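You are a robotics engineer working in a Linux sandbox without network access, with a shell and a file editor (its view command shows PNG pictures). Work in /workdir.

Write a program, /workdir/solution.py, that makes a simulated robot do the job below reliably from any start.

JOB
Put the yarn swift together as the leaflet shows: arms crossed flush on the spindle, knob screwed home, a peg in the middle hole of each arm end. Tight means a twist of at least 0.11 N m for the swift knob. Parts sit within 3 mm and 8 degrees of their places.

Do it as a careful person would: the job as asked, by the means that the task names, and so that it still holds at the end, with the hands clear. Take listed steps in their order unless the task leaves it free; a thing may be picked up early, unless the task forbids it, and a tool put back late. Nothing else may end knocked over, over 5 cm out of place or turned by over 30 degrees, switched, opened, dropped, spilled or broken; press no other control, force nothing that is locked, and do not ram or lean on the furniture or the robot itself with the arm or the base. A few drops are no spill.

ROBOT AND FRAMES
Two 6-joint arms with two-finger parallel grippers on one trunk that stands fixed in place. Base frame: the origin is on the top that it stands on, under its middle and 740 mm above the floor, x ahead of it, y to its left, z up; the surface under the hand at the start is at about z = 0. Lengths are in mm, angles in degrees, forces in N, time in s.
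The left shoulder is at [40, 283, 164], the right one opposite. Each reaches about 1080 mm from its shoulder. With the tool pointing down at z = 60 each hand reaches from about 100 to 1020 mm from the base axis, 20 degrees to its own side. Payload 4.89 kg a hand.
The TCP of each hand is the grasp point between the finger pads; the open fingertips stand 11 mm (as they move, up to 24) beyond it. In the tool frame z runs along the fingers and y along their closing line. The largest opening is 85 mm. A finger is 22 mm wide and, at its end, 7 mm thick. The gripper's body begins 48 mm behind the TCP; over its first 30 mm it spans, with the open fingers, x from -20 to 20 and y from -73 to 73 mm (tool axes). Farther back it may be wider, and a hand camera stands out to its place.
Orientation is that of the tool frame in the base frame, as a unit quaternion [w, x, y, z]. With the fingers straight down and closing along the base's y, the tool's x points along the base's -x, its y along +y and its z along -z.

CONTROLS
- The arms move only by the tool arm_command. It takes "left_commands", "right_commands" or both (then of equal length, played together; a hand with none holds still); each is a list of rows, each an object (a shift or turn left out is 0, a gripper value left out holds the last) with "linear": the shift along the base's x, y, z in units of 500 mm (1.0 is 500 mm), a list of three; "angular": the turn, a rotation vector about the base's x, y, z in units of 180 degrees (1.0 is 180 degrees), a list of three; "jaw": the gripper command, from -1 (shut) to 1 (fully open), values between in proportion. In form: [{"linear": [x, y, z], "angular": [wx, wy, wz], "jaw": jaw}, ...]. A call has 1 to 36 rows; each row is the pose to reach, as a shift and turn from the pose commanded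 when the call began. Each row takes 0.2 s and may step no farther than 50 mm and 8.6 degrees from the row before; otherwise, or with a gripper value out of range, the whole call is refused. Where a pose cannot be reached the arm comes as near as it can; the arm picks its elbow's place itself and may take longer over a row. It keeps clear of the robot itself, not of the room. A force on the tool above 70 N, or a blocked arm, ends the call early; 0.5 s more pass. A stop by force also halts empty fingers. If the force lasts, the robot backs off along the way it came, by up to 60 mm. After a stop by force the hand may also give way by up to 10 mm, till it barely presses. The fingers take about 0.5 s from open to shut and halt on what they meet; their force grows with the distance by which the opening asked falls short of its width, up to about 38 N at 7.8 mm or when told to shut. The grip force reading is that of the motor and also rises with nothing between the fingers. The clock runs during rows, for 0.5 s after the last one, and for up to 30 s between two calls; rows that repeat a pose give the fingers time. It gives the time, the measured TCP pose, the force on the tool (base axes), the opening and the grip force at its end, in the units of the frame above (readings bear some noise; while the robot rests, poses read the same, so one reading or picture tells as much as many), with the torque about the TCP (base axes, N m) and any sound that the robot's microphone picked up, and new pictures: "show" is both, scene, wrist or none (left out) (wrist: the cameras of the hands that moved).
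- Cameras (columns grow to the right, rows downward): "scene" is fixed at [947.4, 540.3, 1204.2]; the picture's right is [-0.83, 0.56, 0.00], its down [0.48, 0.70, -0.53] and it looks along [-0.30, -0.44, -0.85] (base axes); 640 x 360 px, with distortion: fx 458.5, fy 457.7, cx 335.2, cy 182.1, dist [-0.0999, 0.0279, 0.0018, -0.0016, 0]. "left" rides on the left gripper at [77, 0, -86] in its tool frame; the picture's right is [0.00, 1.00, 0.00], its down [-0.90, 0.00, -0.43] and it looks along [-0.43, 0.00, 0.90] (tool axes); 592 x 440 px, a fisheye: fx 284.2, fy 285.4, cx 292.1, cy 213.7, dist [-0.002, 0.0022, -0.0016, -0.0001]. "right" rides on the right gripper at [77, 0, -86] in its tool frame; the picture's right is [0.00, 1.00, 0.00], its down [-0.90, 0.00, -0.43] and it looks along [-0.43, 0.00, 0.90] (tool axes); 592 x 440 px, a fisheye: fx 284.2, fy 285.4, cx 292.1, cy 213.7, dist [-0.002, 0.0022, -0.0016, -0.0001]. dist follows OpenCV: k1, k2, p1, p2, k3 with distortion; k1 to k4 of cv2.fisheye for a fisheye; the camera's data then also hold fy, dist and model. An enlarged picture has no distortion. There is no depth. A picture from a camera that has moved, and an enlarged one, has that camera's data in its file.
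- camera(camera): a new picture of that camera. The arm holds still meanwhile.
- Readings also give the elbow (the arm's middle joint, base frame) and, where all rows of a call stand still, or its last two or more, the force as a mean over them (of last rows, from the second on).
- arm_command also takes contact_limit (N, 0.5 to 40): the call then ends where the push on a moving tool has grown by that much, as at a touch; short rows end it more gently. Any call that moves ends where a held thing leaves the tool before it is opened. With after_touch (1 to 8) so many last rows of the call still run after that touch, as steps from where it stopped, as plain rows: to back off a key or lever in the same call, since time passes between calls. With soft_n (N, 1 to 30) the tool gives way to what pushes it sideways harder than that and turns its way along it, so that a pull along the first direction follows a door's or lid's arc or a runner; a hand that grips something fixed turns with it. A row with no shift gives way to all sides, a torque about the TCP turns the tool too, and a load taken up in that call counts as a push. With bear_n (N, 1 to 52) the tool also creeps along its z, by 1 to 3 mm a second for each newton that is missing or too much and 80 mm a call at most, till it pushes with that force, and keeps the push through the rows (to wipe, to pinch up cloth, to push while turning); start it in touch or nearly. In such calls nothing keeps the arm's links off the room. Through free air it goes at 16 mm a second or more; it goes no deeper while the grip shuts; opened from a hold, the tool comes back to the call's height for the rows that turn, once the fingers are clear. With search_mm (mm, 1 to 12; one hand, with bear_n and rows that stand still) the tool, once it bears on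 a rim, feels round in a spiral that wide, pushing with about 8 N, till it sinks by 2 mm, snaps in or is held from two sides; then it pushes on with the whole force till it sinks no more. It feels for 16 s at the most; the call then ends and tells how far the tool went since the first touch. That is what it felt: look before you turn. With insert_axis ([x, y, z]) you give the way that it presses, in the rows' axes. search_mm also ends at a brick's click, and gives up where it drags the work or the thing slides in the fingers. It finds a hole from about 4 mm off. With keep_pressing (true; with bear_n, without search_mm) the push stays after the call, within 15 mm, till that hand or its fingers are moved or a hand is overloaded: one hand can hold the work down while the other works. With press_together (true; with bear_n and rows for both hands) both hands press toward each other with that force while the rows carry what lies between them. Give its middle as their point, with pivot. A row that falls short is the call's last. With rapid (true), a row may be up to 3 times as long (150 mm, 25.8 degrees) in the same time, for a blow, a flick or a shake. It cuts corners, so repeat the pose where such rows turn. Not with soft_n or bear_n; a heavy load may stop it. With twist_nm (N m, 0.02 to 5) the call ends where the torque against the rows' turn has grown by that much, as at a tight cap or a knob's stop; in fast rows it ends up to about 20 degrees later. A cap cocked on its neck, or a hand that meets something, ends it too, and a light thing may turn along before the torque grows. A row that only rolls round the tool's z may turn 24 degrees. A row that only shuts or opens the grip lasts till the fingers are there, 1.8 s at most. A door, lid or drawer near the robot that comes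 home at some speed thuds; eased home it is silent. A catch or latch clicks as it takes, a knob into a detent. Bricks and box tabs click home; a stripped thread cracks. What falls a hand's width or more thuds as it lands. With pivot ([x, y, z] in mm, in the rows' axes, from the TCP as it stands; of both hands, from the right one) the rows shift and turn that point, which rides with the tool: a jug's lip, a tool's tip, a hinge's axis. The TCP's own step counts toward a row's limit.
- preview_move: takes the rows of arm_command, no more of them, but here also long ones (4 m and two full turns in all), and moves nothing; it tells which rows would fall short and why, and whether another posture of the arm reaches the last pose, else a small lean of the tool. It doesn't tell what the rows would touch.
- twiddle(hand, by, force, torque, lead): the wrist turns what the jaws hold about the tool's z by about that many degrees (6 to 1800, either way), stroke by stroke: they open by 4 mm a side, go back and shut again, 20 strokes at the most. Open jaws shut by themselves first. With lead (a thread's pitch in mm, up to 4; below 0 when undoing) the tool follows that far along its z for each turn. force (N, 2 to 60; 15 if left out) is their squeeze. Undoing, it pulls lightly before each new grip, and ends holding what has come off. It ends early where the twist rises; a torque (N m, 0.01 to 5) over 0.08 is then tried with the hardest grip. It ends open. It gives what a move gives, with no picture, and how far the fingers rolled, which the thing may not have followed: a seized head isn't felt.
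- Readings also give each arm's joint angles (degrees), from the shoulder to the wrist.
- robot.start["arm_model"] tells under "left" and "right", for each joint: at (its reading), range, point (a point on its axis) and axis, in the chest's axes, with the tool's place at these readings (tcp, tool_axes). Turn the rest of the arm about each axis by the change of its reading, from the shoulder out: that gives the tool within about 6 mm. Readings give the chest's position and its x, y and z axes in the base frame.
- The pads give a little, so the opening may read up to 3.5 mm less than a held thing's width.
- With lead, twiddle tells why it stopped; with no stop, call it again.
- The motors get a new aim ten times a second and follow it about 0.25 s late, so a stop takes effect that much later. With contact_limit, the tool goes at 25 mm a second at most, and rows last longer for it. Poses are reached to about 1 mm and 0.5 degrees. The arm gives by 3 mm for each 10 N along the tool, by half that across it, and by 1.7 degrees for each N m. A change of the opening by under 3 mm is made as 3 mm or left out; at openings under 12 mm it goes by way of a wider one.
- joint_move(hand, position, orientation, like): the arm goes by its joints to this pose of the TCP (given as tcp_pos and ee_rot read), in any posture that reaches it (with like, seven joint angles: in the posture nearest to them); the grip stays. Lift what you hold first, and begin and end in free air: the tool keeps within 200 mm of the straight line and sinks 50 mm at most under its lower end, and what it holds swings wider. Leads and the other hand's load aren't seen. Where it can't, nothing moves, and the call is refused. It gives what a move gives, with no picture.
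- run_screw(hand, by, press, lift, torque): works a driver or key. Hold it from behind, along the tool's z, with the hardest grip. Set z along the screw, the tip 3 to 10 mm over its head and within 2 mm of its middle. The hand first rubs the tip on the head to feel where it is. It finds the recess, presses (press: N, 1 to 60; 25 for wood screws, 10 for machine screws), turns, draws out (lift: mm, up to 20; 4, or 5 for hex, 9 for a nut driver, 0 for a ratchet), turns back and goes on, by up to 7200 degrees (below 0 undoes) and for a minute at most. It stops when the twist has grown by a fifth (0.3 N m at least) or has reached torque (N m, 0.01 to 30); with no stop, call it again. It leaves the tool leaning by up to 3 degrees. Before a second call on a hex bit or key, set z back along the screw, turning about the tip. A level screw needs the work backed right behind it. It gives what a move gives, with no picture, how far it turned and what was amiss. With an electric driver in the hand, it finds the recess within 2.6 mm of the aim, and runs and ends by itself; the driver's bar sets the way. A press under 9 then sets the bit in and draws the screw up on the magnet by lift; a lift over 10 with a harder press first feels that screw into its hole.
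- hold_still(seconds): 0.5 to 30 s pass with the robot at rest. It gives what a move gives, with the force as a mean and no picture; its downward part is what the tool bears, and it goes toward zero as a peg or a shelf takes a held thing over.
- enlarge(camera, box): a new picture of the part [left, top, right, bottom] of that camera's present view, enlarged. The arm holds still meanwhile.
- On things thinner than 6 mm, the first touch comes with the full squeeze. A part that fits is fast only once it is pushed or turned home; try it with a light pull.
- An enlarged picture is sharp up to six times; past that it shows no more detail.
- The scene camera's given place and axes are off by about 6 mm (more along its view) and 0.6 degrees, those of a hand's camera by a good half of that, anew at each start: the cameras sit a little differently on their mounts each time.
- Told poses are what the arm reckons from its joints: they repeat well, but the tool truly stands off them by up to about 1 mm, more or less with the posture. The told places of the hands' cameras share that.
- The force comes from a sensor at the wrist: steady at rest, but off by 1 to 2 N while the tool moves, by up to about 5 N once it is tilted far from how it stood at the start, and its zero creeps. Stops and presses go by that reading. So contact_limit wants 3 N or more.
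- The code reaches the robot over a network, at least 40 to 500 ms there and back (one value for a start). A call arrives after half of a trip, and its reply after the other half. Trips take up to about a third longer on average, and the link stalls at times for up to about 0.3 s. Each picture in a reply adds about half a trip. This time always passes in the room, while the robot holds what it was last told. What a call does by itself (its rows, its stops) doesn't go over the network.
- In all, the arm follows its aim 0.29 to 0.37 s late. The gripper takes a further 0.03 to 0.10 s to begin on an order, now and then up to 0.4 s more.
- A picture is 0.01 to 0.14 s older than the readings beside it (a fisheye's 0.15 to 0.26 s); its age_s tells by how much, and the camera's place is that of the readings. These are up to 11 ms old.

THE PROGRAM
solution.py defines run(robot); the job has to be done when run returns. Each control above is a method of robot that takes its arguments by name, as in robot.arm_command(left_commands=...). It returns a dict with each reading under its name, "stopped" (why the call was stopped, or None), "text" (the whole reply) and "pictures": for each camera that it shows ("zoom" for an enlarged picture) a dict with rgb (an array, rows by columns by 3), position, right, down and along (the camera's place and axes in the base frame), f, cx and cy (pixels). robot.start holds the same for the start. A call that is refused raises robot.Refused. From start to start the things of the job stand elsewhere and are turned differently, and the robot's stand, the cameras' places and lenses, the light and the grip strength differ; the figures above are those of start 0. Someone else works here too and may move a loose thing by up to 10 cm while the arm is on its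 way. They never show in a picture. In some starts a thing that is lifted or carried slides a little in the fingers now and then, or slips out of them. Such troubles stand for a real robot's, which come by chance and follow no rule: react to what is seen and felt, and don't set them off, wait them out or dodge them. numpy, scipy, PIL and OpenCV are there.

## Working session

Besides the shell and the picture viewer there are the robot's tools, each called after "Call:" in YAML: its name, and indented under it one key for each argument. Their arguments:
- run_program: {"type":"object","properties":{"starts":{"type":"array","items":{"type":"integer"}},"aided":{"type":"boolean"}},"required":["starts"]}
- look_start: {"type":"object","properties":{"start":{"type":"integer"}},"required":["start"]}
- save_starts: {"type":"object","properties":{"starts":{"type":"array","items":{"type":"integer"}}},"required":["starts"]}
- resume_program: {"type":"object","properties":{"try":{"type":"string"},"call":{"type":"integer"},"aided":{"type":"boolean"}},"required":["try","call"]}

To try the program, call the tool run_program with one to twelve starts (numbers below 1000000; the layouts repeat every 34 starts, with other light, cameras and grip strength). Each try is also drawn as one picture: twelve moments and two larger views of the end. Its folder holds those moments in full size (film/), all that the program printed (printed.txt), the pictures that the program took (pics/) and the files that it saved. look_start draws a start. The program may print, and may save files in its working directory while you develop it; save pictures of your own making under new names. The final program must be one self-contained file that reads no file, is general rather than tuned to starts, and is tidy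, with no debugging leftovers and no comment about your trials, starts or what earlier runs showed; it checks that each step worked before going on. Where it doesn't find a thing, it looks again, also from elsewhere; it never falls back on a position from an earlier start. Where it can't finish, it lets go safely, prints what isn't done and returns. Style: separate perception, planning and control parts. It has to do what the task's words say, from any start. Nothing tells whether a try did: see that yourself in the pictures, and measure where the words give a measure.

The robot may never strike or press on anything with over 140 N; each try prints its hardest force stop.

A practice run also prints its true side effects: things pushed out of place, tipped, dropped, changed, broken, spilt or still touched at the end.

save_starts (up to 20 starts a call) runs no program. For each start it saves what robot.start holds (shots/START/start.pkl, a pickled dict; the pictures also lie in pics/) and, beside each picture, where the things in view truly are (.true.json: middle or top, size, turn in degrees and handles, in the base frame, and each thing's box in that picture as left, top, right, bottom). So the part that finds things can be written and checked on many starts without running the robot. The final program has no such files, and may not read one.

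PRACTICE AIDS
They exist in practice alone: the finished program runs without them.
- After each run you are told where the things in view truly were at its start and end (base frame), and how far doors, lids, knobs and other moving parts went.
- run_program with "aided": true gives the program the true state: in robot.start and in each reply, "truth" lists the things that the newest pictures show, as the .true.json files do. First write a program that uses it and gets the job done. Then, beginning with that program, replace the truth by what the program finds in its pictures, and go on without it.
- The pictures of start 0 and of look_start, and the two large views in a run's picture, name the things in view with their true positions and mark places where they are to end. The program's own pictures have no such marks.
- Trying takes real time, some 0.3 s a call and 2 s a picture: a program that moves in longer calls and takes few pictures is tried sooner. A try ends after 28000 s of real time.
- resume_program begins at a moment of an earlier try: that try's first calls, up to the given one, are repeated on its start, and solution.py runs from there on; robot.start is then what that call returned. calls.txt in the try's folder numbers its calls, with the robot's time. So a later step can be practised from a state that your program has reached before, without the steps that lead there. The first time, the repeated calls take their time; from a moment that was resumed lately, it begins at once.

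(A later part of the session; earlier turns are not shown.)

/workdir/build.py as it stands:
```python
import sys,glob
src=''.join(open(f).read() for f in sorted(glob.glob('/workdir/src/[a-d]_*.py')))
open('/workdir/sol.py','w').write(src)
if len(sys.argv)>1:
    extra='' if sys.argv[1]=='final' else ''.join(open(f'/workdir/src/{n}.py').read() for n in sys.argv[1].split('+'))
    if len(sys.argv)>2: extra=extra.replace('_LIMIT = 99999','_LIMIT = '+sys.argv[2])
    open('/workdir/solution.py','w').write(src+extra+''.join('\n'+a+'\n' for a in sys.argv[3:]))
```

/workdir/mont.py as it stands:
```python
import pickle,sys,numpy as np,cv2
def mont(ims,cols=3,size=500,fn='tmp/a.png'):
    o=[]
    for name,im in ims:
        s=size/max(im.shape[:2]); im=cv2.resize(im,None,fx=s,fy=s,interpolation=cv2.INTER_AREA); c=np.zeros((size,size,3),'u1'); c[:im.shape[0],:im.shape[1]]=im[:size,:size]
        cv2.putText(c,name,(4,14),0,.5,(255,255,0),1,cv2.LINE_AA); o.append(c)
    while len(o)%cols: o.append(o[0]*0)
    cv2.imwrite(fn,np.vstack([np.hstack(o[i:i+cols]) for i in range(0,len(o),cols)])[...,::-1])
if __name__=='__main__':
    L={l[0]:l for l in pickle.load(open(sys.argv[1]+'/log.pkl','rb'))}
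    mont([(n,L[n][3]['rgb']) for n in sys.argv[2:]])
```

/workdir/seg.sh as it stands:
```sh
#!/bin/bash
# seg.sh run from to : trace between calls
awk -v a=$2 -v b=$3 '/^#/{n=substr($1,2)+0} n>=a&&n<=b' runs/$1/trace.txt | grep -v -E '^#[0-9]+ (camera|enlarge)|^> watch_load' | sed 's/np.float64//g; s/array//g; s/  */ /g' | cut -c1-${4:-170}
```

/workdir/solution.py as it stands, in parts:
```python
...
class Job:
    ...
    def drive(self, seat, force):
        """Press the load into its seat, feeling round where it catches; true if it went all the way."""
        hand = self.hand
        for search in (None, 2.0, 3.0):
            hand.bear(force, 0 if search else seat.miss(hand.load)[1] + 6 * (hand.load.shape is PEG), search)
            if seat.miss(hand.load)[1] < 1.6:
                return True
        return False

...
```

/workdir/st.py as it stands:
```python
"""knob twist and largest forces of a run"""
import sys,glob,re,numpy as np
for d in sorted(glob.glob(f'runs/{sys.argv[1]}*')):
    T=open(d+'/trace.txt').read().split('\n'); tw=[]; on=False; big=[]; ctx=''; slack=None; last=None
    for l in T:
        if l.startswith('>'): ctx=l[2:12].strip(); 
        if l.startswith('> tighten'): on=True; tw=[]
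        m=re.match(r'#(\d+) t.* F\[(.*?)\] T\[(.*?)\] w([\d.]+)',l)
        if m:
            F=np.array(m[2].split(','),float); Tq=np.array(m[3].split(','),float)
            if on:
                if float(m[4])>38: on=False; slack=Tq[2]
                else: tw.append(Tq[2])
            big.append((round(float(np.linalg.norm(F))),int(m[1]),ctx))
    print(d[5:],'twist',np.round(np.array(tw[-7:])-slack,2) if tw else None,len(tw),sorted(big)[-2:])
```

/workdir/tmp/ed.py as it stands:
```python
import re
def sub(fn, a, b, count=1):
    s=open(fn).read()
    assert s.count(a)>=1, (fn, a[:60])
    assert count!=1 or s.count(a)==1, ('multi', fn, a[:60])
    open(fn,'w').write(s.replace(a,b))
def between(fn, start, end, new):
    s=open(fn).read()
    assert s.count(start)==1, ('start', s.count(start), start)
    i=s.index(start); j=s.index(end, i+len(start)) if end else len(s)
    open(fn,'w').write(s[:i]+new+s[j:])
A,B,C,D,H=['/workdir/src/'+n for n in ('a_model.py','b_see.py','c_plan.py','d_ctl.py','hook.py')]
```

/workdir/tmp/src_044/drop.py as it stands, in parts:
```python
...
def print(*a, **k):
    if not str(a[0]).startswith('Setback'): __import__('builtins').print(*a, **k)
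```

```bash
cd /workdir && python3 moves.py 045; python3 moves.py 043;  python3 moves.py 042; cat moves.py
```

```text
045_start14 
045_start25 stand@350-351:[10, 2, -1]
045_start3 leaflet@30-47:[19, -3, 5] leaflet@62-79:[11, -3, 3] leaflet@220-221:[-32, 6, -6]
045_start30 stand@374-375:[9, -9, 0]
045_start3017 stand@89-90:[-6, 0, -2] stand@131-132:[-5, -1, 0] stand@164-165:[-5, 3, -2] stand@188-189:[4, 2, -6] stand@371-372:[10, 2, -1]
045_start3019 leaflet@36-37:[7, -4, 2] leaflet@68-69:[10, -5, 2] stand@352-353:[12, -1, 0]
045_start3020 stand@369-370:[-3, 31, 0]
045_start9 leaflet@37-39:[24, 2, 4] leaflet@69-70:[15, -7, 4] leaflet@229-230:[-38, -2, -7] stand@365-366:[-1, -28, -2]
043_start2210 
043_start2211 
043_start2215 leaflet@116-121:[14, 3, -3]
043_start2217 leaflet@34-47:[15, 1, 3]
043_start2219 leaflet@37-39:[24, 1, 4] leaflet@70-71:[16, -5, 4] leaflet@247-248:[-40, 1, -6]
043_start2228 stand@12-13:[-80, -16, -4]
043_start2231 stand@89-90:[-5, -3, 2]
043_start2233 leaflet@99-113:[25, 4, -6] stand@177-178:[-5, 0, -1]
043_start2236 
043_start2239 leaflet@67-71:[9, -4, 3]
043_start2240 
043_start2243 
042_start124 
042_start2025 
042_start2071 stand@89-90:[-6, 3, -3]
042_start2125 
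042_start3005 leaflet@96-110:[6, 0, -1]
042_start3007 stand@302-303:[1, 2, -40]
"""python3 moves.py RUN [name...]: when did fixed things move"""
import sys,glob,pickle,numpy as np
names=sys.argv[2:] or ['swift stand','swift peg board','swift arm board','swift leaflet']
for d in sorted(glob.glob(f'runs/{sys.argv[1]}*')):
    L=pickle.load(open(d+'/rec.pkl','rb')); last={}; out=[]
    for i,(n,k,r) in enumerate(L):
        if not isinstance(r,dict): continue
        for t in r.get('truth',[]):
            if t['name'] in names:
                v=np.array(t['centre'][:2]+[t['yaw']]); p=last.setdefault(t['name'],(i,v)); dv=v-p[1]; dv[2]=(dv[2]+90)%180-90
                if np.abs(dv).max()>=5: out.append(f"{t['name'][6:]}@{p[0]}-{i}:{dv.astype(int).tolist()}"); last[t['name']]=(i,v)
                else: last[t['name']]=(i,p[1])
    print(d[5:],' '.join(out))
```

```bash
cd /workdir && ./seg.sh 045_start3017 92 108 200 | grep -v "fit:"; for r in 043_start2231 042_start2071; do echo == $r; ./seg.sh $r 82 104 200 | grep -v "fit:"; done
```

```text
 watch_load: [-26.49 -1. -18.44] h0.4 t[-0.2 6.6]
#93 t199.0 r n3 [466.7, -38.8, 87.8] j6=-44.7 F[-0.42, 0.08, -1.12] T[0.03, -0.06, 0.01] w28.0 g23.5 
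#94 t200.3 r n3 [465.7, -40.0, 87.9] j6=-44.9 F[-0.55, 0.16, -1.16] T[0.0, -0.06, 0.03] w28.0 g22.8 
 watch_load: [-25.98 -1.15 -18.46] h0.4 t[-0.1 6.3]
> drive 
#97 t206.1 r n17 [466.3, -39.7, 75.3] j6=-44.8 F[-1.24, -0.9, 3.91] T[-0.04, 0.02, 0.02] w28.0 g22.7 
#98 t208.6 r n9 [466.4, -39.6, 74.8] j6=-44.8 F[-1.51, -1.11, 5.48] T[-0.05, 0.03, 0.03] w28.0 g23.0 
#99 t221.4 r n9 [463.4, -37.2, 61.1] j6=-46.3 F[0.17, 0.44, 5.31] T[0.06, 0.0, 0.02] w28.0 g22.8 ['the right tool went : [-2.8, 2.4, -13.8]', 'stopped in row 9 (right hand): it sank and bears again, o
 drive: True miss [ 3.42 -2.21 2.78]
#100 t222.7 r n3 [463.5, -37.2, 63.1] j6=-46.3 F[-0.18, -0.06, -0.79] T[0.04, 0.0, 0.02] w28.0 g22.7 
#101 t224.2 r n3 [463.6, -37.1, 63.1] j6=-46.3 F[-0.08, -0.05, 0.05] T[0.01, 0.0, 0.02] w39.5 g0.0 
#102 t226.3 r n7 [461.4, -44.2, 106.9] j6=-46.9 F[-0.32, 0.29, -0.13] T[-0.06, -0.06, 0.0] w39.5 g0.1 
> accept dark arm
 accept: True
> mount knob
> survey 
#104 t231.6 r n19 [329.5, -244.6, 650.2] j6=8.3 F[-0.92, -0.75, 0.77] T[0.05, -0.04, 0.02] w39.5 g0.0 
#105 t234.7 l n12 [465.3, 235.3, 400.1] j6=7.2 F[0.59, -0.26, 0.23] T[0.05, 0.06, 0.02] w85.0 g0.1 
#107 t237.4 l n9 [464.4, 49.3, 399.7] j6=28.1 F[0.72, -0.48, 0.6] T[0.0, 0.15, 0.01] w85.0 g0.0 
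 survey: stand [453 -65 0]; pale arm [453 -65 41]; dark arm [453 -65 41]; knob [594 227 16]; peg [528 297 7]; peg [453 295 8]; peg [455 216 6]; peg [528 217 7]; board [526 256 0]; board [ 487 -347 0];
== 043_start2231
#82 t174.0 r n19 [562.8, -46.0, 109.3] j6=86.2 F[0.09, -0.53, -0.74] T[0.1, -0.02, 0.01] w28.1 g38.0 
> align 
 watch_load: [-31.66 -0.05 -18.95] h-0.1 t[-0.2 0.4]
#86 t179.3 r n5 [564.8, -44.3, 85.4] j6=86.9 F[-0.15, -0.25, -0.98] T[0.03, -0.01, 0.02] w28.1 g38.6 
 watch_load: [-31.48 -0.26 -18.85] h-0.1 t[-0.1 0.4]
> drive 
#89 t185.6 r n17 [565.0, -44.4, 69.0] j6=86.5 F[-0.56, -1.66, 3.65] T[0.26, 0.27, 0.08] w28.1 g38.6 
#90 t203.3 r n9 [559.6, -45.6, 60.1] j6=84.5 F[0.06, -0.6, 6.07] T[0.13, 0.09, 0.07] w28.1 g38.5 ['the right tool went : [-5.2, -1.2, -0.2]']
 drive: True miss [ 6.52 -0.22 0.53]
#91 t204.6 r n3 [559.7, -45.6, 60.1] j6=84.4 F[-2.45, -3.81, 3.59] T[0.15, 0.05, 0.08] w28.1 g38.5 
#92 t205.9 r n3 [560.1, -45.5, 60.5] j6=84.4 F[-1.18, -3.07, -0.43] T[0.11, 0.01, 0.08] w28.1 g39.1 
#93 t207.3 r n3 [559.6, -44.6, 60.4] j6=84.5 F[0.17, -1.92, -0.05] T[0.24, 0.07, 0.01] w39.2 g0.0 
#94 t209.6 r n7 [559.9, -44.5, 105.6] j6=84.5 F[0.22, -0.77, -0.79] T[0.09, 0.04, 0.0] w39.2 g0.1 
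> accept dark arm
 accept: True
> mount knob
> survey 
#96 t215.1 r n20 [329.4, -244.9, 650.1] j6=8.0 F[-0.35, -1.08, 0.87] T[0.12, 0.03, 0.0] w39.2 g0.1 
#97 t218.2 l n12 [464.9, 235.1, 400.1] j6=7.1 F[0.21, 0.22, 0.27] T[-0.07, -0.05, 0.01] w85.1 g0.2 
#99 t220.8 l n9 [464.7, 49.9, 400.2] j6=28.0 F[0.02, -0.32, 0.28] T[-0.01, 0.0, 0.02] w85.1 g0.1 
 survey: stand [544 -20 0]; pale arm [544 -20 41]; dark arm [544 -20 41]; knob [578 207 15]; peg [436 282 7]; peg [431 202 8]; peg [511 276 9]; peg [505 198 8]; board [507 235 0]; board [ 493 -318 0];
#101 t226.4 l n11 [602.9, 151.7, 204.5] j6=13.2 F[-0.05, 0.26, 0.75] T[-0.03, -0.08, 0.01] w85.1 g0.1 
#103 t228.6 l n7 [602.8, 262.2, 205.2] j6=2.5 F[-0.07, 0.66, 0.1] T[-0.04, -0.02, -0.01] w85.1 g0.0 
 best: knob [576.77 206.37 18.16] h0.0 t[-0. -0.1] o0.82 e0.99 n336
 plan_grasp: left [576.7 206.4 48.8] [([-0., -0., 0.]), (45.0)] direct True
> pick knob
== 042_start2071
> align 
 watch_load: [-31.09 -0.13 -18.75] h0.2 t[0.2 0.2]
#85 t168.4 r n5 [485.8, -2.3, 85.7] j6=-31.1 F[-0.33, -0.44, -0.79] T[0.12, -0.1, 0.0] w28.1 g21.5 
 watch_load: [-31.12 0.16 -18.95] h0.1 t[ 0.1 -0.2]
> drive 
#88 t175.7 r n17 [485.9, -2.5, 69.2] j6=-31.1 F[-1.2, -1.32, 3.29] T[0.0, -0.03, -0.01] w28.1 g21.7 
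#89 t192.6 r n9 [480.6, -3.8, 66.8] j6=-28.6 F[0.48, -0.25, 6.43] T[0.08, 0.01, 0.12] w28.1 g21.8 ['the right tool went : [-5.3, -1.3, -2.1]']
#90 t200.9 r n9 [479.7, 0.5, 59.1] j6=-26.4 F[0.55, -2.14, 5.94] T[0.15, -0.01, 0.02] w28.1 g21.9 ['the right tool went : [-1.0, 4.3, -8.1]', 'stopped in row 9 (right hand): it sank and bears again, o
 drive: True miss [ 8.86 -1.56 1.52]
#91 t202.3 r n3 [479.5, 0.5, 60.6] j6=-26.4 F[-0.35, -0.54, -0.07] T[0.06, -0.07, 0.01] w28.1 g22.0 
#92 t203.9 r n3 [479.5, 0.5, 60.6] j6=-26.4 F[-0.44, -0.48, 0.76] T[0.05, -0.06, 0.0] w39.2 g0.2 
#93 t206.1 r n7 [479.0, -0.3, 105.6] j6=-26.4 F[0.04, -0.58, -0.02] T[0.04, -0.03, -0.01] w39.2 g0.1 
> accept dark arm
 accept: True
> mount knob
> survey 
#95 t212.5 r n20 [329.5, -244.9, 650.0] j6=8.3 F[-0.68, -1.11, 1.2] T[0.08, 0.04, 0.0] w39.2 g0.1 
#96 t215.7 l n12 [465.0, 235.7, 399.8] j6=7.0 F[0.76, -0.08, -0.14] T[0.05, 0.07, -0.01] w85.2 g0.0 
#98 t218.5 l n9 [464.5, 49.3, 400.0] j6=28.4 F[0.36, -0.74, 0.2] T[0.03, 0.05, 0.0] w85.2 g0.1 
 survey: stand [463 -27 0]; pale arm [464 -27 41]; dark arm [463 -27 41]; knob [628 186 17]; peg [433 294 6]; peg [509 297 5]; peg [437 214 4]; peg [510 215 8]; board [509 254 0]; board [ 518 -284 0];
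#100 t224.2 l n12 [653.2, 130.8, 205.1] j6=13.9 F[0.73, -0.08, 0.03] T[0.03, 0.01, 0.0] w85.2 g0.1 
#102 t226.7 l n7 [652.4, 240.7, 204.8] j6=4.4 F[0.37, 0.1, 0.03] T[0.07, 0.04, 0.01] w85.2 g0.1 
 best: knob [627.38 187.48 17.37] h0.0 t[-0.2 -0.1] o0.96 e0.98 n336
 plan_grasp: left [627.3 187.6 48. ] [([-0., -0., 0.]), (30.0)] direct True
> pick knob
#104 t230.8 l n9 [626.9, 187.9, 108.0] j6=39.5 F[0.33, -0.34, 0.12] T[0.05, 0.01, 0.01] w49.2 g0.1 
```

```bash
cd /workdir/tmp && python3 - <<'E'
from ed import *
sub(D, '''        """Press the load into its seat, feeling round where it catches; true if it went all the way."""
        hand = self.hand
        for search in (None, 2.0, 3.0):
''', '''        """Press the load into its seat, twice straight and then feeling round; true once it is all the way in."""
        hand = self.hand
        for search in (None, None, 2.0, 3.0):
''')
E
cd .. && python3 build.py final && python3 lint.py; grep -n -i -E "truth|open\(|pickle|debug|trace|TODO|imwrite|start [0-9]|trial" solution.py; python3 -c "import solution; print('ok')"; diff tmp/solution_044.py solution.py; cp solution.py tmp/solution_046.py; rm -rf tmp/src_046; cp -r src tmp/src_046
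```

```text
unused def run
unused local edges eye
2209 lines; over 120: 0
ok
231a232
>         self.cloud = self.fixed[::3, :3]
1369,1370c1370,1372
< def sweeps_clear(stand, arms, angle, obstacles):
<     """Whether the arms can be turned about the spindle by this angle without running into anything."""
---
> def plan_turn(stand, arms, angles, slides, obstacles):
>     """The first of these angles by which the arms can be turned about the spindle without running into
>     anything, and the shift, of one of these lengths, by which the swift has to be slid beforehand."""
1372,1373c1374,1384
<     swept = [carry(motion(np.r_[0, 0, 0, UP * part], stand.position), cloud) for part in np.linspace(0, angle, 16)]
<     return clearance(np.vstack(swept), obstacles) > min(3, clearance(cloud, obstacles) - 0.3)
---
> 
>     def room(angle, shift):
>         swept = [carry(motion(np.r_[shift, UP * part], stand.position), cloud) for part in np.linspace(0, angle, 16)]
>         return clearance(np.vstack(swept + [stand.cloud + shift]), obstacles)
> 
>     least = min(5, room(0, 0 * UP) - 0.3)
>     for slide, angle in product(slides, angles):
>         shift = max(circle(8) * slide, key=partial(room, angle))
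>         if room(angle, shift) > least:
>             return angle, shift
>     raise Setback("there is no room to turn the arms")
1895,1900c1906,1910
<     def turn_cross(self, angles):
<         """Turn the arms on the spindle by the first of these angles that there is room for."""
<         arms, around = self.placed[:2], self.loose + [self.leaflet] * bool(self.leaflet)
<         angles = [angle for angle in angles if arms and sweeps_clear(self.stand, arms, angle, around)]
<         if not angles:
<             raise Setback("the arms cannot be turned")
---
>     def turn_cross(self, angles, slides=(0,)):
>         """Turn the arms on the spindle by the first of these angles that there is room for. To gain
>         that room, the swift may be slid by one of these lengths."""
>         arms, around = self.placed[:2], [body for body in self.things() if body not in self.swift]
>         angle, shift = plan_turn(self.stand, arms, angles, slides, around)
1905c1915,1916
<         self.hand.load = None
---
>         hand = self.hand
>         hand.load = None
1907,1909c1918,1922
<             clockwise, anticlockwise = self.hand.linkage.roll_room(self.hand.joints)
<             self.hand.turn_about(self.stand.position, np.clip(angles[0], 7 - clockwise, anticlockwise - 7), 4.0,
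<                                  contact_limit=8)
---
>             if shift.any() and hand.move(shifted(hand.pose, shift), stride=3, contact_limit=14):
>                 raise Setback("the swift does not slide")
>             clockwise, anticlockwise = hand.linkage.roll_room(hand.joints)
>             hand.turn_about(self.stand.position + shift, np.clip(angle, 7 - clockwise, anticlockwise - 7), 4.0,
>                             contact_limit=8)
1911,1913c1924,1926
<             self.hand.let_go()
<         self.hand.move(backed(self.hand.pose, HOVER), stride=10)
<         self.survey(self.hand, LOOKOUTS[0])
---
>             hand.let_go()
>         hand.move(backed(hand.pose, HOVER), stride=10)
>         self.survey(hand, LOOKOUTS[0])
1920c1933
<         else:
---
>         elif self.placed:
1976c1989
<         """Press the load into its seat, feeling round where it catches; true if it went all the way."""
---
>         """Press the load into its seat, twice straight and then feeling round; true once it is all the way in."""
1978c1991
<         for search in (None, 2.0, 3.0):
---
>         for search in (None, None, 2.0, 3.0):
2157c2170
<             self.turn_cross((-askew, 90 * np.sign(askew) - askew))
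---
>             self.turn_cross((-askew, 90 * np.sign(askew) - askew), (0, 15, 30))
```

Call:
run_program:
  starts: [3024,3025,3026,3027,3028,3029,3030,3031,3032,3033,3051,3053]

```text
start 3024: the program ran to its end; ended at 710 s after 353 calls; force stops 0; side effects: none; picture: runs/046_start3024/film.png
truly, at the start (base frame, mm): swift stand middle [481.0, 65.0, 31.0], turned -131.0 degrees; pale arm middle [503.0, -200.0, 27.0], turned -166.0 degrees; dark arm middle [520.0, -267.0, 27.0], turned -166.0 degrees; swift peg middle [455.0, 315.0, 55.0], turned 93.0 degrees; swift peg middle [450.0, 395.0, 55.0], turned 93.0 degrees; swift peg middle [530.0, 319.0, 55.0], turned 93.0 degrees; swift peg middle [525.0, 399.0, 55.0], turned 93.0 degrees; swift knob middle [640.0, 309.0, 30.0], turned 111.0 degrees; swift peg board middle [527.0, 359.0, 9.0], turned 93.0 degrees; swift arm board middle [512.0, -233.0, 9.0], turned 104.0 degrees; swift leaflet middle [198.0, -11.0, 133.0], turned 88.0 degrees
truly, at the end (base frame, mm): swift stand middle [481.0, 67.0, 31.0], turned -131.0 degrees; pale arm middle [482.0, 67.0, 41.0], turned -130.0 degrees; dark arm middle [481.0, 67.0, 41.0], turned 139.0 degrees; swift peg middle [395.0, -35.0, 87.0], turned 52.0 degrees; swift peg middle [568.0, 169.0, 87.0], turned 42.0 degrees; swift peg middle [583.0, -21.0, 87.0], turned 142.0 degrees; swift peg middle [380.0, 154.0, 87.0], turned 125.0 degrees; swift knob middle [481.0, 67.0, 63.0], turned -166.0 degrees
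The swift is put together.

start 3025: the program ran to its end; ended at 741 s after 387 calls; force stops 0; side effects: none; picture: runs/046_start3025/film.png
truly, at the start (base frame, mm): swift stand middle [501.0, -51.0, 31.0], turned 163.0 degrees; pale arm middle [514.0, -334.0, 27.0], turned -169.0 degrees; dark arm middle [517.0, -475.0, 14.0], turned -172.0 degrees; swift peg middle [454.0, 197.0, 55.0], turned 91.0 degrees; swift peg middle [452.0, 277.0, 55.0], turned 91.0 degrees; swift peg middle [529.0, 199.0, 55.0], turned 91.0 degrees; swift peg middle [527.0, 279.0, 55.0], turned 91.0 degrees; swift knob middle [615.0, 179.0, 30.0], turned 139.0 degrees; swift arm board middle [521.0, -368.0, 9.0], turned 101.0 degrees; swift peg board middle [528.0, 239.0, 9.0], turned 91.0 degrees
truly, at the end (base frame, mm): swift stand middle [499.0, -49.0, 31.0], turned 162.0 degrees; pale arm middle [499.0, -49.0, 41.0], turned 162.0 degrees; dark arm middle [499.0, -49.0, 41.0], turned -108.0 degrees; swift peg middle [372.0, -8.0, 87.0], turned 3.0 degrees; swift peg middle [627.0, -89.0, 87.0], turned 114.0 degrees; swift peg middle [458.0, -177.0, 87.0], turned 74.0 degrees; swift peg middle [540.0, 79.0, 87.0], turned 74.0 degrees; swift knob middle [499.0, -49.0, 63.0], turned -129.0 degrees
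The swift is put together.

start 3026: the program ran to its end; ended at 706 s after 357 calls; force stops 0; side effects: none; picture: runs/046_start3026/film.png
truly, at the start (base frame, mm): swift stand middle [483.0, -63.0, 31.0], turned -79.0 degrees; pale arm middle [494.0, -302.0, 27.0], turned 173.0 degrees; dark arm middle [494.0, -431.0, 22.0], turned 2.0 degrees; swift peg middle [436.0, 209.0, 55.0], turned 100.0 degrees; swift peg middle [423.0, 287.0, 55.0], turned 100.0 degrees; swift peg middle [510.0, 221.0, 55.0], turned 100.0 degrees; swift peg middle [497.0, 300.0, 55.0], turned 100.0 degrees; swift knob middle [612.0, 253.0, 30.0], turned 134.0 degrees; swift peg board middle [503.0, 260.0, 9.0], turned 100.0 degrees; swift arm board middle [490.0, -337.0, 9.0], turned 83.0 degrees; swift leaflet middle [201.0, 14.0, 133.0], turned 90.0 degrees
truly, at the end (base frame, mm): swift stand middle [483.0, -62.0, 31.0], turned -80.0 degrees; pale arm middle [483.0, -62.0, 41.0], turned -170.0 degrees; dark arm middle [483.0, -62.0, 41.0], turned -80.0 degrees; swift peg middle [507.0, -194.0, 87.0], turned -51.0 degrees; swift peg middle [615.0, -39.0, 87.0], turned 20.0 degrees; swift peg middle [352.0, -85.0, 87.0], turned 50.0 degrees; swift peg middle [460.0, 69.0, 87.0], turned 110.0 degrees; swift knob middle [483.0, -62.0, 63.0], turned -165.0 degrees
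The swift is put together.

start 3027: the program ran to its end; ended at 983 s after 463 calls; force stops 0; side effects: none; picture: runs/046_start3027/film.png
truly, at the start (base frame, mm): swift stand middle [536.0, -49.0, 31.0], turned 80.0 degrees; pale arm middle [485.0, -271.0, 24.0], turned -15.0 degrees; dark arm middle [482.0, -396.0, 27.0], turned -180.0 degrees; swift peg middle [404.0, 201.0, 55.0], turned 91.0 degrees; swift peg middle [403.0, 281.0, 55.0], turned 91.0 degrees; swift peg middle [479.0, 202.0, 55.0], turned 91.0 degrees; swift peg middle [478.0, 282.0, 55.0], turned 91.0 degrees; swift knob middle [592.0, 190.0, 30.0], turned -8.0 degrees; swift peg board middle [478.0, 242.0, 9.0], turned 91.0 degrees; swift arm board middle [482.0, -361.0, 9.0], turned 90.0 degrees
truly, at the end (base frame, mm): swift stand middle [535.0, -47.0, 31.0], turned 80.0 degrees; pale arm middle [535.0, -47.0, 41.0], turned 80.0 degrees; dark arm middle [535.0, -47.0, 41.0], turned 170.0 degrees; swift peg middle [559.0, 84.0, 87.0], turned 90.0 degrees; swift peg middle [667.0, -72.0, 87.0], turned 111.0 degrees; swift peg middle [510.0, -178.0, 87.0], turned 90.0 degrees; swift peg middle [403.0, -23.0, 87.0], turned -10.0 degrees; swift knob middle [535.0, -47.0, 63.0], turned 67.0 degrees
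Setback: the pale arm slipped out of the fingers
Setback: the pale arm slipped out of the fingers
Setback: the pale arm slipped out of the fingers
Setback: the pale arm slipped out of the fingers
The swift is put together.

start 3028: the program ran to its end; ended at 761 s after 369 calls; force stops 0; side effects: none; picture: runs/046_start3028/film.png
truly, at the start (base frame, mm): swift stand middle [457.0, -5.0, 31.0], turned -25.0 degrees; pale arm middle [486.0, -290.0, 27.0], turned -179.0 degrees; dark arm middle [488.0, -360.0, 27.0], turned -179.0 degrees; swift peg middle [432.0, 215.0, 55.0], turned 91.0 degrees; swift peg middle [430.0, 295.0, 55.0], turned 91.0 degrees; swift peg middle [507.0, 217.0, 55.0], turned 91.0 degrees; swift peg middle [505.0, 297.0, 55.0], turned 91.0 degrees; swift knob middle [578.0, 326.0, 30.0], turned -17.0 degrees; swift peg board middle [506.0, 257.0, 9.0], turned 91.0 degrees; swift arm board middle [487.0, -325.0, 9.0], turned 91.0 degrees; swift leaflet middle [179.0, -32.0, 133.0], turned 85.0 degrees
truly, at the end (base frame, mm): swift stand middle [452.0, -2.0, 31.0], turned -25.0 degrees; pale arm middle [452.0, -3.0, 41.0], turned -115.0 degrees; dark arm middle [452.0, -3.0, 41.0], turned 155.0 degrees; swift peg middle [395.0, -123.0, 87.0], turned 76.0 degrees; swift peg middle [332.0, 55.0, 87.0], turned 167.0 degrees; swift peg middle [574.0, -60.0, 87.0], turned 157.0 degrees; swift peg middle [510.0, 119.0, 87.0], turned 66.0 degrees; swift knob middle [452.0, -2.0, 63.0], turned 99.0 degrees
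Setback: the knob is no longer where it was
The swift is put together.

start 3029: the program ran to its end; ended at 828 s after 349 calls; force stops 0; side effects: none; picture: runs/046_start3029/film.png
truly, at the start (base frame, mm): swift stand middle [529.0, -106.0, 31.0], turned -133.0 degrees; pale arm middle [493.0, -384.0, 27.0], turned -172.0 degrees; dark arm middle [502.0, -487.0, 27.0], turned -6.0 degrees; swift peg middle [428.0, 176.0, 55.0], turned 75.0 degrees; swift peg middle [448.0, 254.0, 55.0], turned 75.0 degrees; swift peg middle [500.0, 157.0, 55.0], turned 75.0 degrees; swift peg middle [521.0, 235.0, 55.0], turned 75.0 degrees; swift knob middle [635.0, 237.0, 30.0], turned 3.0 degrees; swift peg board middle [510.0, 196.0, 9.0], turned 75.0 degrees; swift arm board middle [498.0, -419.0, 9.0], turned 98.0 degrees; swift leaflet middle [175.0, -20.0, 133.0], turned 87.0 degrees
truly, at the end (base frame, mm): swift stand middle [525.0, -102.0, 31.0], turned -135.0 degrees; pale arm middle [525.0, -102.0, 41.0], turned -43.0 degrees; dark arm middle [524.0, -102.0, 41.0], turned -133.0 degrees; swift peg middle [616.0, -5.0, 87.0], turned 52.0 degrees; swift peg middle [622.0, -194.0, 87.0], turned 72.0 degrees; swift peg middle [432.0, -199.0, 87.0], turned 52.0 degrees; swift peg middle [426.0, -9.0, 87.0], turned 123.0 degrees; swift knob middle [525.0, -102.0, 63.0], turned 158.0 degrees
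The swift is put together.

start 3030: the program ran to its end; ended at 696 s after 348 calls; force stops 0; side effects: none; picture: runs/046_start3030/film.png
truly, at the start (base frame, mm): swift stand middle [475.0, -94.0, 31.0], turned -146.0 degrees; pale arm middle [469.0, -348.0, 27.0], turned -179.0 degrees; dark arm middle [469.0, -418.0, 27.0], turned -179.0 degrees; swift peg middle [352.0, 184.0, 55.0], turned 71.0 degrees; swift peg middle [378.0, 259.0, 55.0], turned 71.0 degrees; swift peg middle [423.0, 159.0, 55.0], turned 71.0 degrees; swift peg middle [449.0, 235.0, 55.0], turned 71.0 degrees; swift knob middle [510.0, 208.0, 30.0], turned -171.0 degrees; swift peg board middle [436.0, 197.0, 9.0], turned 71.0 degrees; swift arm board middle [469.0, -383.0, 9.0], turned 91.0 degrees
truly, at the end (base frame, mm): swift stand middle [476.0, -94.0, 31.0], turned -146.0 degrees; pale arm middle [476.0, -94.0, 41.0], turned -146.0 degrees; dark arm middle [475.0, -93.0, 41.0], turned 124.0 degrees; swift peg middle [587.0, -19.0, 87.0], turned 35.0 degrees; swift peg middle [550.0, -205.0, 87.0], turned 45.0 degrees; swift peg middle [365.0, -168.0, 87.0], turned 35.0 degrees; swift peg middle [401.0, 17.0, 87.0], turned 105.0 degrees; swift knob middle [476.0, -94.0, 63.0], turned -176.0 degrees
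The swift is put together.

start 3031: the program ran to its end; ended at 793 s after 348 calls; force stops 0; side effects: none; picture: runs/046_start3031/film.png
truly, at the start (base frame, mm): swift stand middle [538.0, -43.0, 31.0], turned 14.0 degrees; pale arm middle [501.0, -263.0, 27.0], turned -177.0 degrees; dark arm middle [505.0, -333.0, 27.0], turned -177.0 degrees; swift peg middle [426.0, 218.0, 55.0], turned 90.0 degrees; swift peg middle [427.0, 298.0, 55.0], turned 90.0 degrees; swift peg middle [501.0, 218.0, 55.0], turned 90.0 degrees; swift peg middle [502.0, 298.0, 55.0], turned 90.0 degrees; swift knob middle [577.0, 321.0, 30.0], turned 56.0 degrees; swift peg board middle [501.0, 258.0, 9.0], turned 90.0 degrees; swift arm board middle [503.0, -298.0, 9.0], turned 93.0 degrees; swift leaflet middle [205.0, 37.0, 133.0], turned 99.0 degrees
truly, at the end (base frame, mm): swift stand middle [539.0, -44.0, 31.0], turned 14.0 degrees; pale arm middle [539.0, -44.0, 41.0], turned -166.0 degrees; dark arm middle [539.0, -44.0, 41.0], turned 104.0 degrees; swift peg middle [507.0, 86.0, 87.0], turned 114.0 degrees; swift peg middle [669.0, -12.0, 87.0], turned 134.0 degrees; swift peg middle [410.0, -76.0, 87.0], turned 33.0 degrees; swift peg middle [571.0, -174.0, 87.0], turned 63.0 degrees; swift knob middle [539.0, -44.0, 63.0], turned -151.0 degrees
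The swift is put together.

start 3032: the program ran to its end; ended at 671 s after 346 calls; force stops 0; side effects: none; picture: runs/046_start3032/film.png
truly, at the start (base frame, mm): swift stand middle [496.0, 7.0, 31.0], turned -99.0 degrees; pale arm middle [510.0, -300.0, 27.0], turned 174.0 degrees; dark arm middle [503.0, -369.0, 27.0], turned 174.0 degrees; swift peg middle [437.0, 213.0, 55.0], turned 107.0 degrees; swift peg middle [413.0, 289.0, 55.0], turned 107.0 degrees; swift peg middle [509.0, 235.0, 55.0], turned 107.0 degrees; swift peg middle [485.0, 311.0, 55.0], turned 107.0 degrees; swift knob middle [583.0, 330.0, 30.0], turned -74.0 degrees; swift peg board middle [497.0, 273.0, 9.0], turned 107.0 degrees; swift arm board middle [507.0, -335.0, 9.0], turned 84.0 degrees; swift leaflet middle [217.0, 24.0, 133.0], turned 94.0 degrees
truly, at the end (base frame, mm): swift stand middle [496.0, 7.0, 31.0], turned -99.0 degrees; pale arm middle [496.0, 7.0, 41.0], turned 172.0 degrees; dark arm middle [496.0, 7.0, 41.0], turned -99.0 degrees; swift peg middle [475.0, -125.0, 87.0], turned 108.0 degrees; swift peg middle [364.0, 27.0, 87.0], turned 9.0 degrees; swift peg middle [629.0, -13.0, 87.0], turned 9.0 degrees; swift peg middle [517.0, 139.0, 87.0], turned 100.0 degrees; swift knob middle [496.0, 7.0, 63.0], turned 77.0 degrees
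The swift is put together.

start 3033: the program ran to its end; ended at 930 s after 398 calls; force stops 0; side effects: none; picture: runs/046_start3033/film.png
truly, at the start (base frame, mm): swift stand middle [485.0, -63.0, 31.0], turned 31.0 degrees; pale arm middle [445.0, -380.0, 27.0], turned 159.0 degrees; dark arm middle [421.0, -463.0, 27.0], turned -11.0 degrees; swift peg middle [359.0, 157.0, 55.0], turned 97.0 degrees; swift peg middle [349.0, 236.0, 55.0], turned 97.0 degrees; swift peg middle [433.0, 166.0, 55.0], turned 97.0 degrees; swift peg middle [424.0, 245.0, 55.0], turned 97.0 degrees; swift knob middle [606.0, 150.0, 12.0], turned 175.0 degrees; swift arm board middle [432.0, -413.0, 9.0], turned 69.0 degrees; swift peg board middle [428.0, 206.0, 9.0], turned 97.0 degrees; swift leaflet middle [170.0, -11.0, 133.0], turned 86.0 degrees
truly, at the end (base frame, mm): swift stand middle [483.0, -63.0, 31.0], turned 31.0 degrees; pale arm middle [483.0, -63.0, 41.0], turned -149.0 degrees; dark arm middle [483.0, -63.0, 41.0], turned -59.0 degrees; swift peg middle [598.0, 6.0, 87.0], turned 58.0 degrees; swift peg middle [551.0, -178.0, 87.0], turned 67.0 degrees; swift peg middle [368.0, -132.0, 87.0], turned 58.0 degrees; swift peg middle [415.0, 52.0, 87.0], turned 128.0 degrees; swift knob middle [483.0, -63.0, 63.0], turned 150.0 degrees
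The swift is put together.

start 3051: the program ran to its end; ended at 792 s after 370 calls; force stops 0; side effects: none; picture: runs/046_start3051/film.png
truly, at the start (base frame, mm): swift stand middle [466.0, -62.0, 31.0], turned -1.0 degrees; pale arm middle [476.0, -316.0, 27.0], turned 172.0 degrees; dark arm middle [485.0, -386.0, 27.0], turned 172.0 degrees; swift peg middle [456.0, 217.0, 55.0], turned 91.0 degrees; swift peg middle [454.0, 297.0, 55.0], turned 91.0 degrees; swift peg middle [531.0, 219.0, 55.0], turned 91.0 degrees; swift peg middle [530.0, 299.0, 55.0], turned 91.0 degrees; swift knob middle [594.0, 229.0, 30.0], turned 135.0 degrees; swift peg board middle [530.0, 259.0, 9.0], turned 91.0 degrees; swift arm board middle [490.0, -352.0, 9.0], turned 82.0 degrees; swift leaflet middle [196.0, 15.0, 133.0], turned 99.0 degrees
truly, at the end (base frame, mm): swift stand middle [481.0, -59.0, 31.0], turned -1.0 degrees; pale arm middle [482.0, -59.0, 41.0], turned 178.0 degrees; dark arm middle [482.0, -59.0, 41.0], turned -90.0 degrees; swift peg middle [481.0, -193.0, 87.0], turned 110.0 degrees; swift peg middle [483.0, 75.0, 87.0], turned 91.0 degrees; swift peg middle [348.0, -55.0, 87.0], turned 0.0 degrees; swift peg middle [615.0, -63.0, 87.0], turned 59.0 degrees; swift knob middle [481.0, -59.0, 63.0], turned -105.0 degrees
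The swift is put together.

start 3053: the program ran to its end; ended at 803 s after 385 calls; force stops 0; side effects: none; picture: runs/046_start3053/film.png
truly, at the start (base frame, mm): swift stand middle [473.0, -66.0, 31.0], turned 21.0 degrees; pale arm middle [492.0, -363.0, 27.0], turned 175.0 degrees; dark arm middle [463.0, -435.0, 27.0], turned -180.0 degrees; swift peg middle [435.0, 145.0, 55.0], turned 101.0 degrees; swift peg middle [420.0, 223.0, 55.0], turned 101.0 degrees; swift peg middle [509.0, 158.0, 55.0], turned 101.0 degrees; swift peg middle [494.0, 237.0, 55.0], turned 101.0 degrees; swift knob middle [607.0, 225.0, 30.0], turned 78.0 degrees; swift peg board middle [501.0, 198.0, 9.0], turned 101.0 degrees; swift arm board middle [489.0, -398.0, 9.0], turned 85.0 degrees; swift leaflet middle [199.0, -94.0, 133.0], turned 88.0 degrees
truly, at the end (base frame, mm): swift stand middle [489.0, -65.0, 31.0], turned 20.0 degrees; pale arm middle [489.0, -65.0, 41.0], turned -157.0 degrees; dark arm middle [489.0, -65.0, 41.0], turned 112.0 degrees; swift peg middle [538.0, -190.0, 87.0], turned 91.0 degrees; swift peg middle [612.0, -13.0, 87.0], turned 170.0 degrees; swift peg middle [366.0, -117.0, 87.0], turned -6.0 degrees; swift peg middle [440.0, 59.0, 87.0], turned 121.0 degrees; swift knob middle [489.0, -65.0, 63.0], turned -121.0 degrees
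The swift is put together.
```

```bash
cd /workdir && ls runs/046_start3027; sed -n 34,130p runs/046_start3027/calls.txt | cut -c1-130; ls runs/046_start3027/pics/*.png | sed 's/.*\///' | sed -n 16,70p | tr '\n' ' '; cat tmp/m1.py
```

```text
calls.txt
film
film.png
pics
printed.txt
solution.py
34 80.1 s enlarge
35 82.3 s arm_command
36 82.3 s enlarge
37 86.8 s arm_command
38 86.8 s enlarge
39 88.7 s arm_command
40 91.8 s arm_command
41 91.9 s enlarge
42 93.7 s arm_command
43 95.2 s arm_command
44 97.4 s arm_command
45 97.4 s enlarge
46 97.5 s camera
47 101.6 s arm_command
48 103.1 s arm_command
49 105.4 s arm_command
50 108.3 s arm_command
51 108.3 s camera
52 111.1 s arm_command
53 111.2 s camera
54 118.1 s arm_command
55 118.2 s enlarge
56 120.4 s arm_command
57 120.4 s enlarge
58 133.1 s arm_command
59 133.2 s enlarge
60 134.9 s arm_command
61 137.9 s arm_command
62 137.9 s enlarge
63 139.7 s arm_command
64 141.4 s arm_command
65 143.6 s arm_command
66 143.6 s enlarge
67 143.7 s camera
68 154.9 s arm_command
69 156.4 s arm_command
70 158.8 s arm_command
71 161.5 s arm_command
72 161.6 s camera
73 164.2 s arm_command
74 164.2 s camera
75 170.3 s arm_command
76 170.3 s enlarge
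77 172.5 s arm_command
78 172.6 s enlarge
79 196.9 s arm_command
80 199.2 s arm_command
81 199.3 s enlarge
82 201.2 s arm_command
83 204.3 s arm_command
84 204.4 s enlarge
85 206.1 s arm_command
86 207.6 s arm_command
87 209.7 s arm_command
88 209.8 s enlarge
89 209.9 s camera
90 226.6 s arm_command
91 231.3 s arm_command
92 233.4 s arm_command
93 234.7 s arm_command
94 236.1 s arm_command
95 237.4 s arm_command
96 238.9 s arm_command
97 241.6 s arm_command
98 245.4 s arm_command
99 245.4 s camera
100 248.2 s arm_command
101 248.3 s camera
102 255.6 s arm_command
103 255.6 s enlarge
104 257.8 s arm_command
105 257.9 s enlarge
106 276.9 s arm_command
107 277.0 s enlarge
108 278.8 s arm_command
109 281.9 s arm_command
110 281.9 s enlarge
111 283.7 s arm_command
112 285.2 s arm_command
113 287.4 s arm_command
114 287.4 s enlarge
115 287.5 s camera
116 296.8 s arm_command
117 298.4 s arm_command
118 300.7 s arm_command
119 303.8 s arm_command
120 303.9 s camera
121 306.5 s arm_command
122 306.5 s camera
123 313.8 s arm_command
124 313.9 s enlarge
125 316.1 s arm_command
126 316.1 s enlarge
127 324.1 s arm_command
128 325.8 s arm_command
129 325.8 s enlarge
130 327.6 s arm_command
039_right.png 042_right.png 045_zoom.png 047_zoom.png 050_zoom.png 054_zoom.png 059_zoom.png 060_right.png 066_right.png 069_right.png 072_zoom.png 074_zoom.png 077_zoom.png 080_zoom.png 085_zoom.png 086_right.png 092_right.png 095_right.png 097_zoom.png 099_zoom.png 103_zoom.png 106_zoom.png 111_zoom.png 112_right.png 124_right.png 126_right.png 129_zoom.png 131_zoom.png 134_zoom.png 137_zoom.png 141_zoom.png 142_right.png 148_right.png 150_right.png 153_zoom.png 155_zoom.png 158_zoom.png 162_zoom.png 166_zoom.png 167_right.png 173_right.png 175_right.png 178_zoom.png 180_zoom.png 183_zoom.png 186_zoom.png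 190_zoom.png 191_left.png 193_left.png 194_zoom.png 195_left.png 197_zoom.png 198_left.png 209_zoom.png 213_right.png import sys,cv2
sys.path.insert(0,'/workdir')
from mont import mont
fs=sys.argv[1:]
mont([(f.split('/')[-3][-4:]+' '+f.split('/')[-1],cv2.imread(f)[...,::-1]) for f in fs],2,592)
```

View /workdir/runs/046_start3027/film.png

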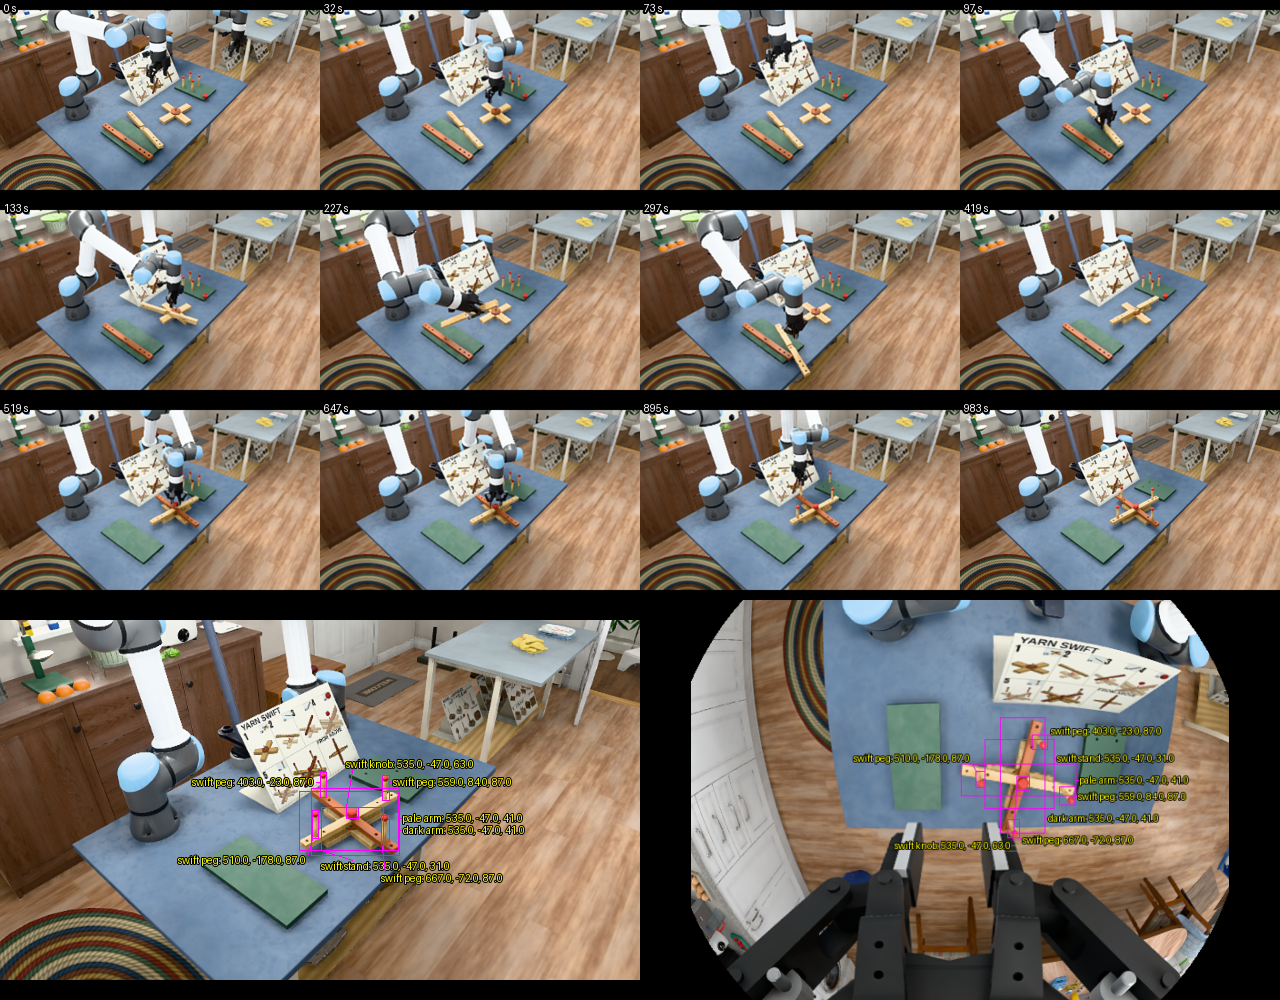

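```bash
cd /workdir; python3 st.py 045 | cut -c1-160 | tail -12; cmp solution.py tmp/solution_046.py && echo same
```

```text
045_start14 twist [0.17 0.14 0.17 0.16 0.23 0.13 0.13] 26 [(7, 343, 'drive'), (8, 253, 'drive')]
045_start25 twist [0.14 0.19 0.21 0.17 0.13 0.12 0.11] 19 [(9, 246, 'drive'), (9, 333, 'drive')]
045_start3 twist [0.15 0.14 0.14 0.15 0.32 0.27 0.2 ] 18 [(9, 288, 'drive'), (9, 360, 'drive')]
045_start30 twist [0.15 0.14 0.15 0.2  0.37 0.26 0.25] 14 [(9, 224, 'tighten'), (9, 225, 'tighten')]
045_start3017 twist [0.17 0.14 0.11 0.15 0.26 0.08 0.07] 25 [(8, 326, 'drive'), (8, 355, 'drive')]
045_start3019 twist [0.11 0.13 0.12 0.15 0.23 0.12 0.13] 25 [(8, 307, 'drive'), (8, 336, 'drive')]
045_start3020 twist [0.15 0.16 0.12 0.13 0.09 0.09 0.05] 21 [(8, 286, 'drive'), (8, 353, 'drive')]
045_start9 twist [ 0.13  0.03  0.06  0.15  0.06 -0.04 -0.05] 23 [(8, 318, 'drive'), (8, 349, 'drive')]
same
```

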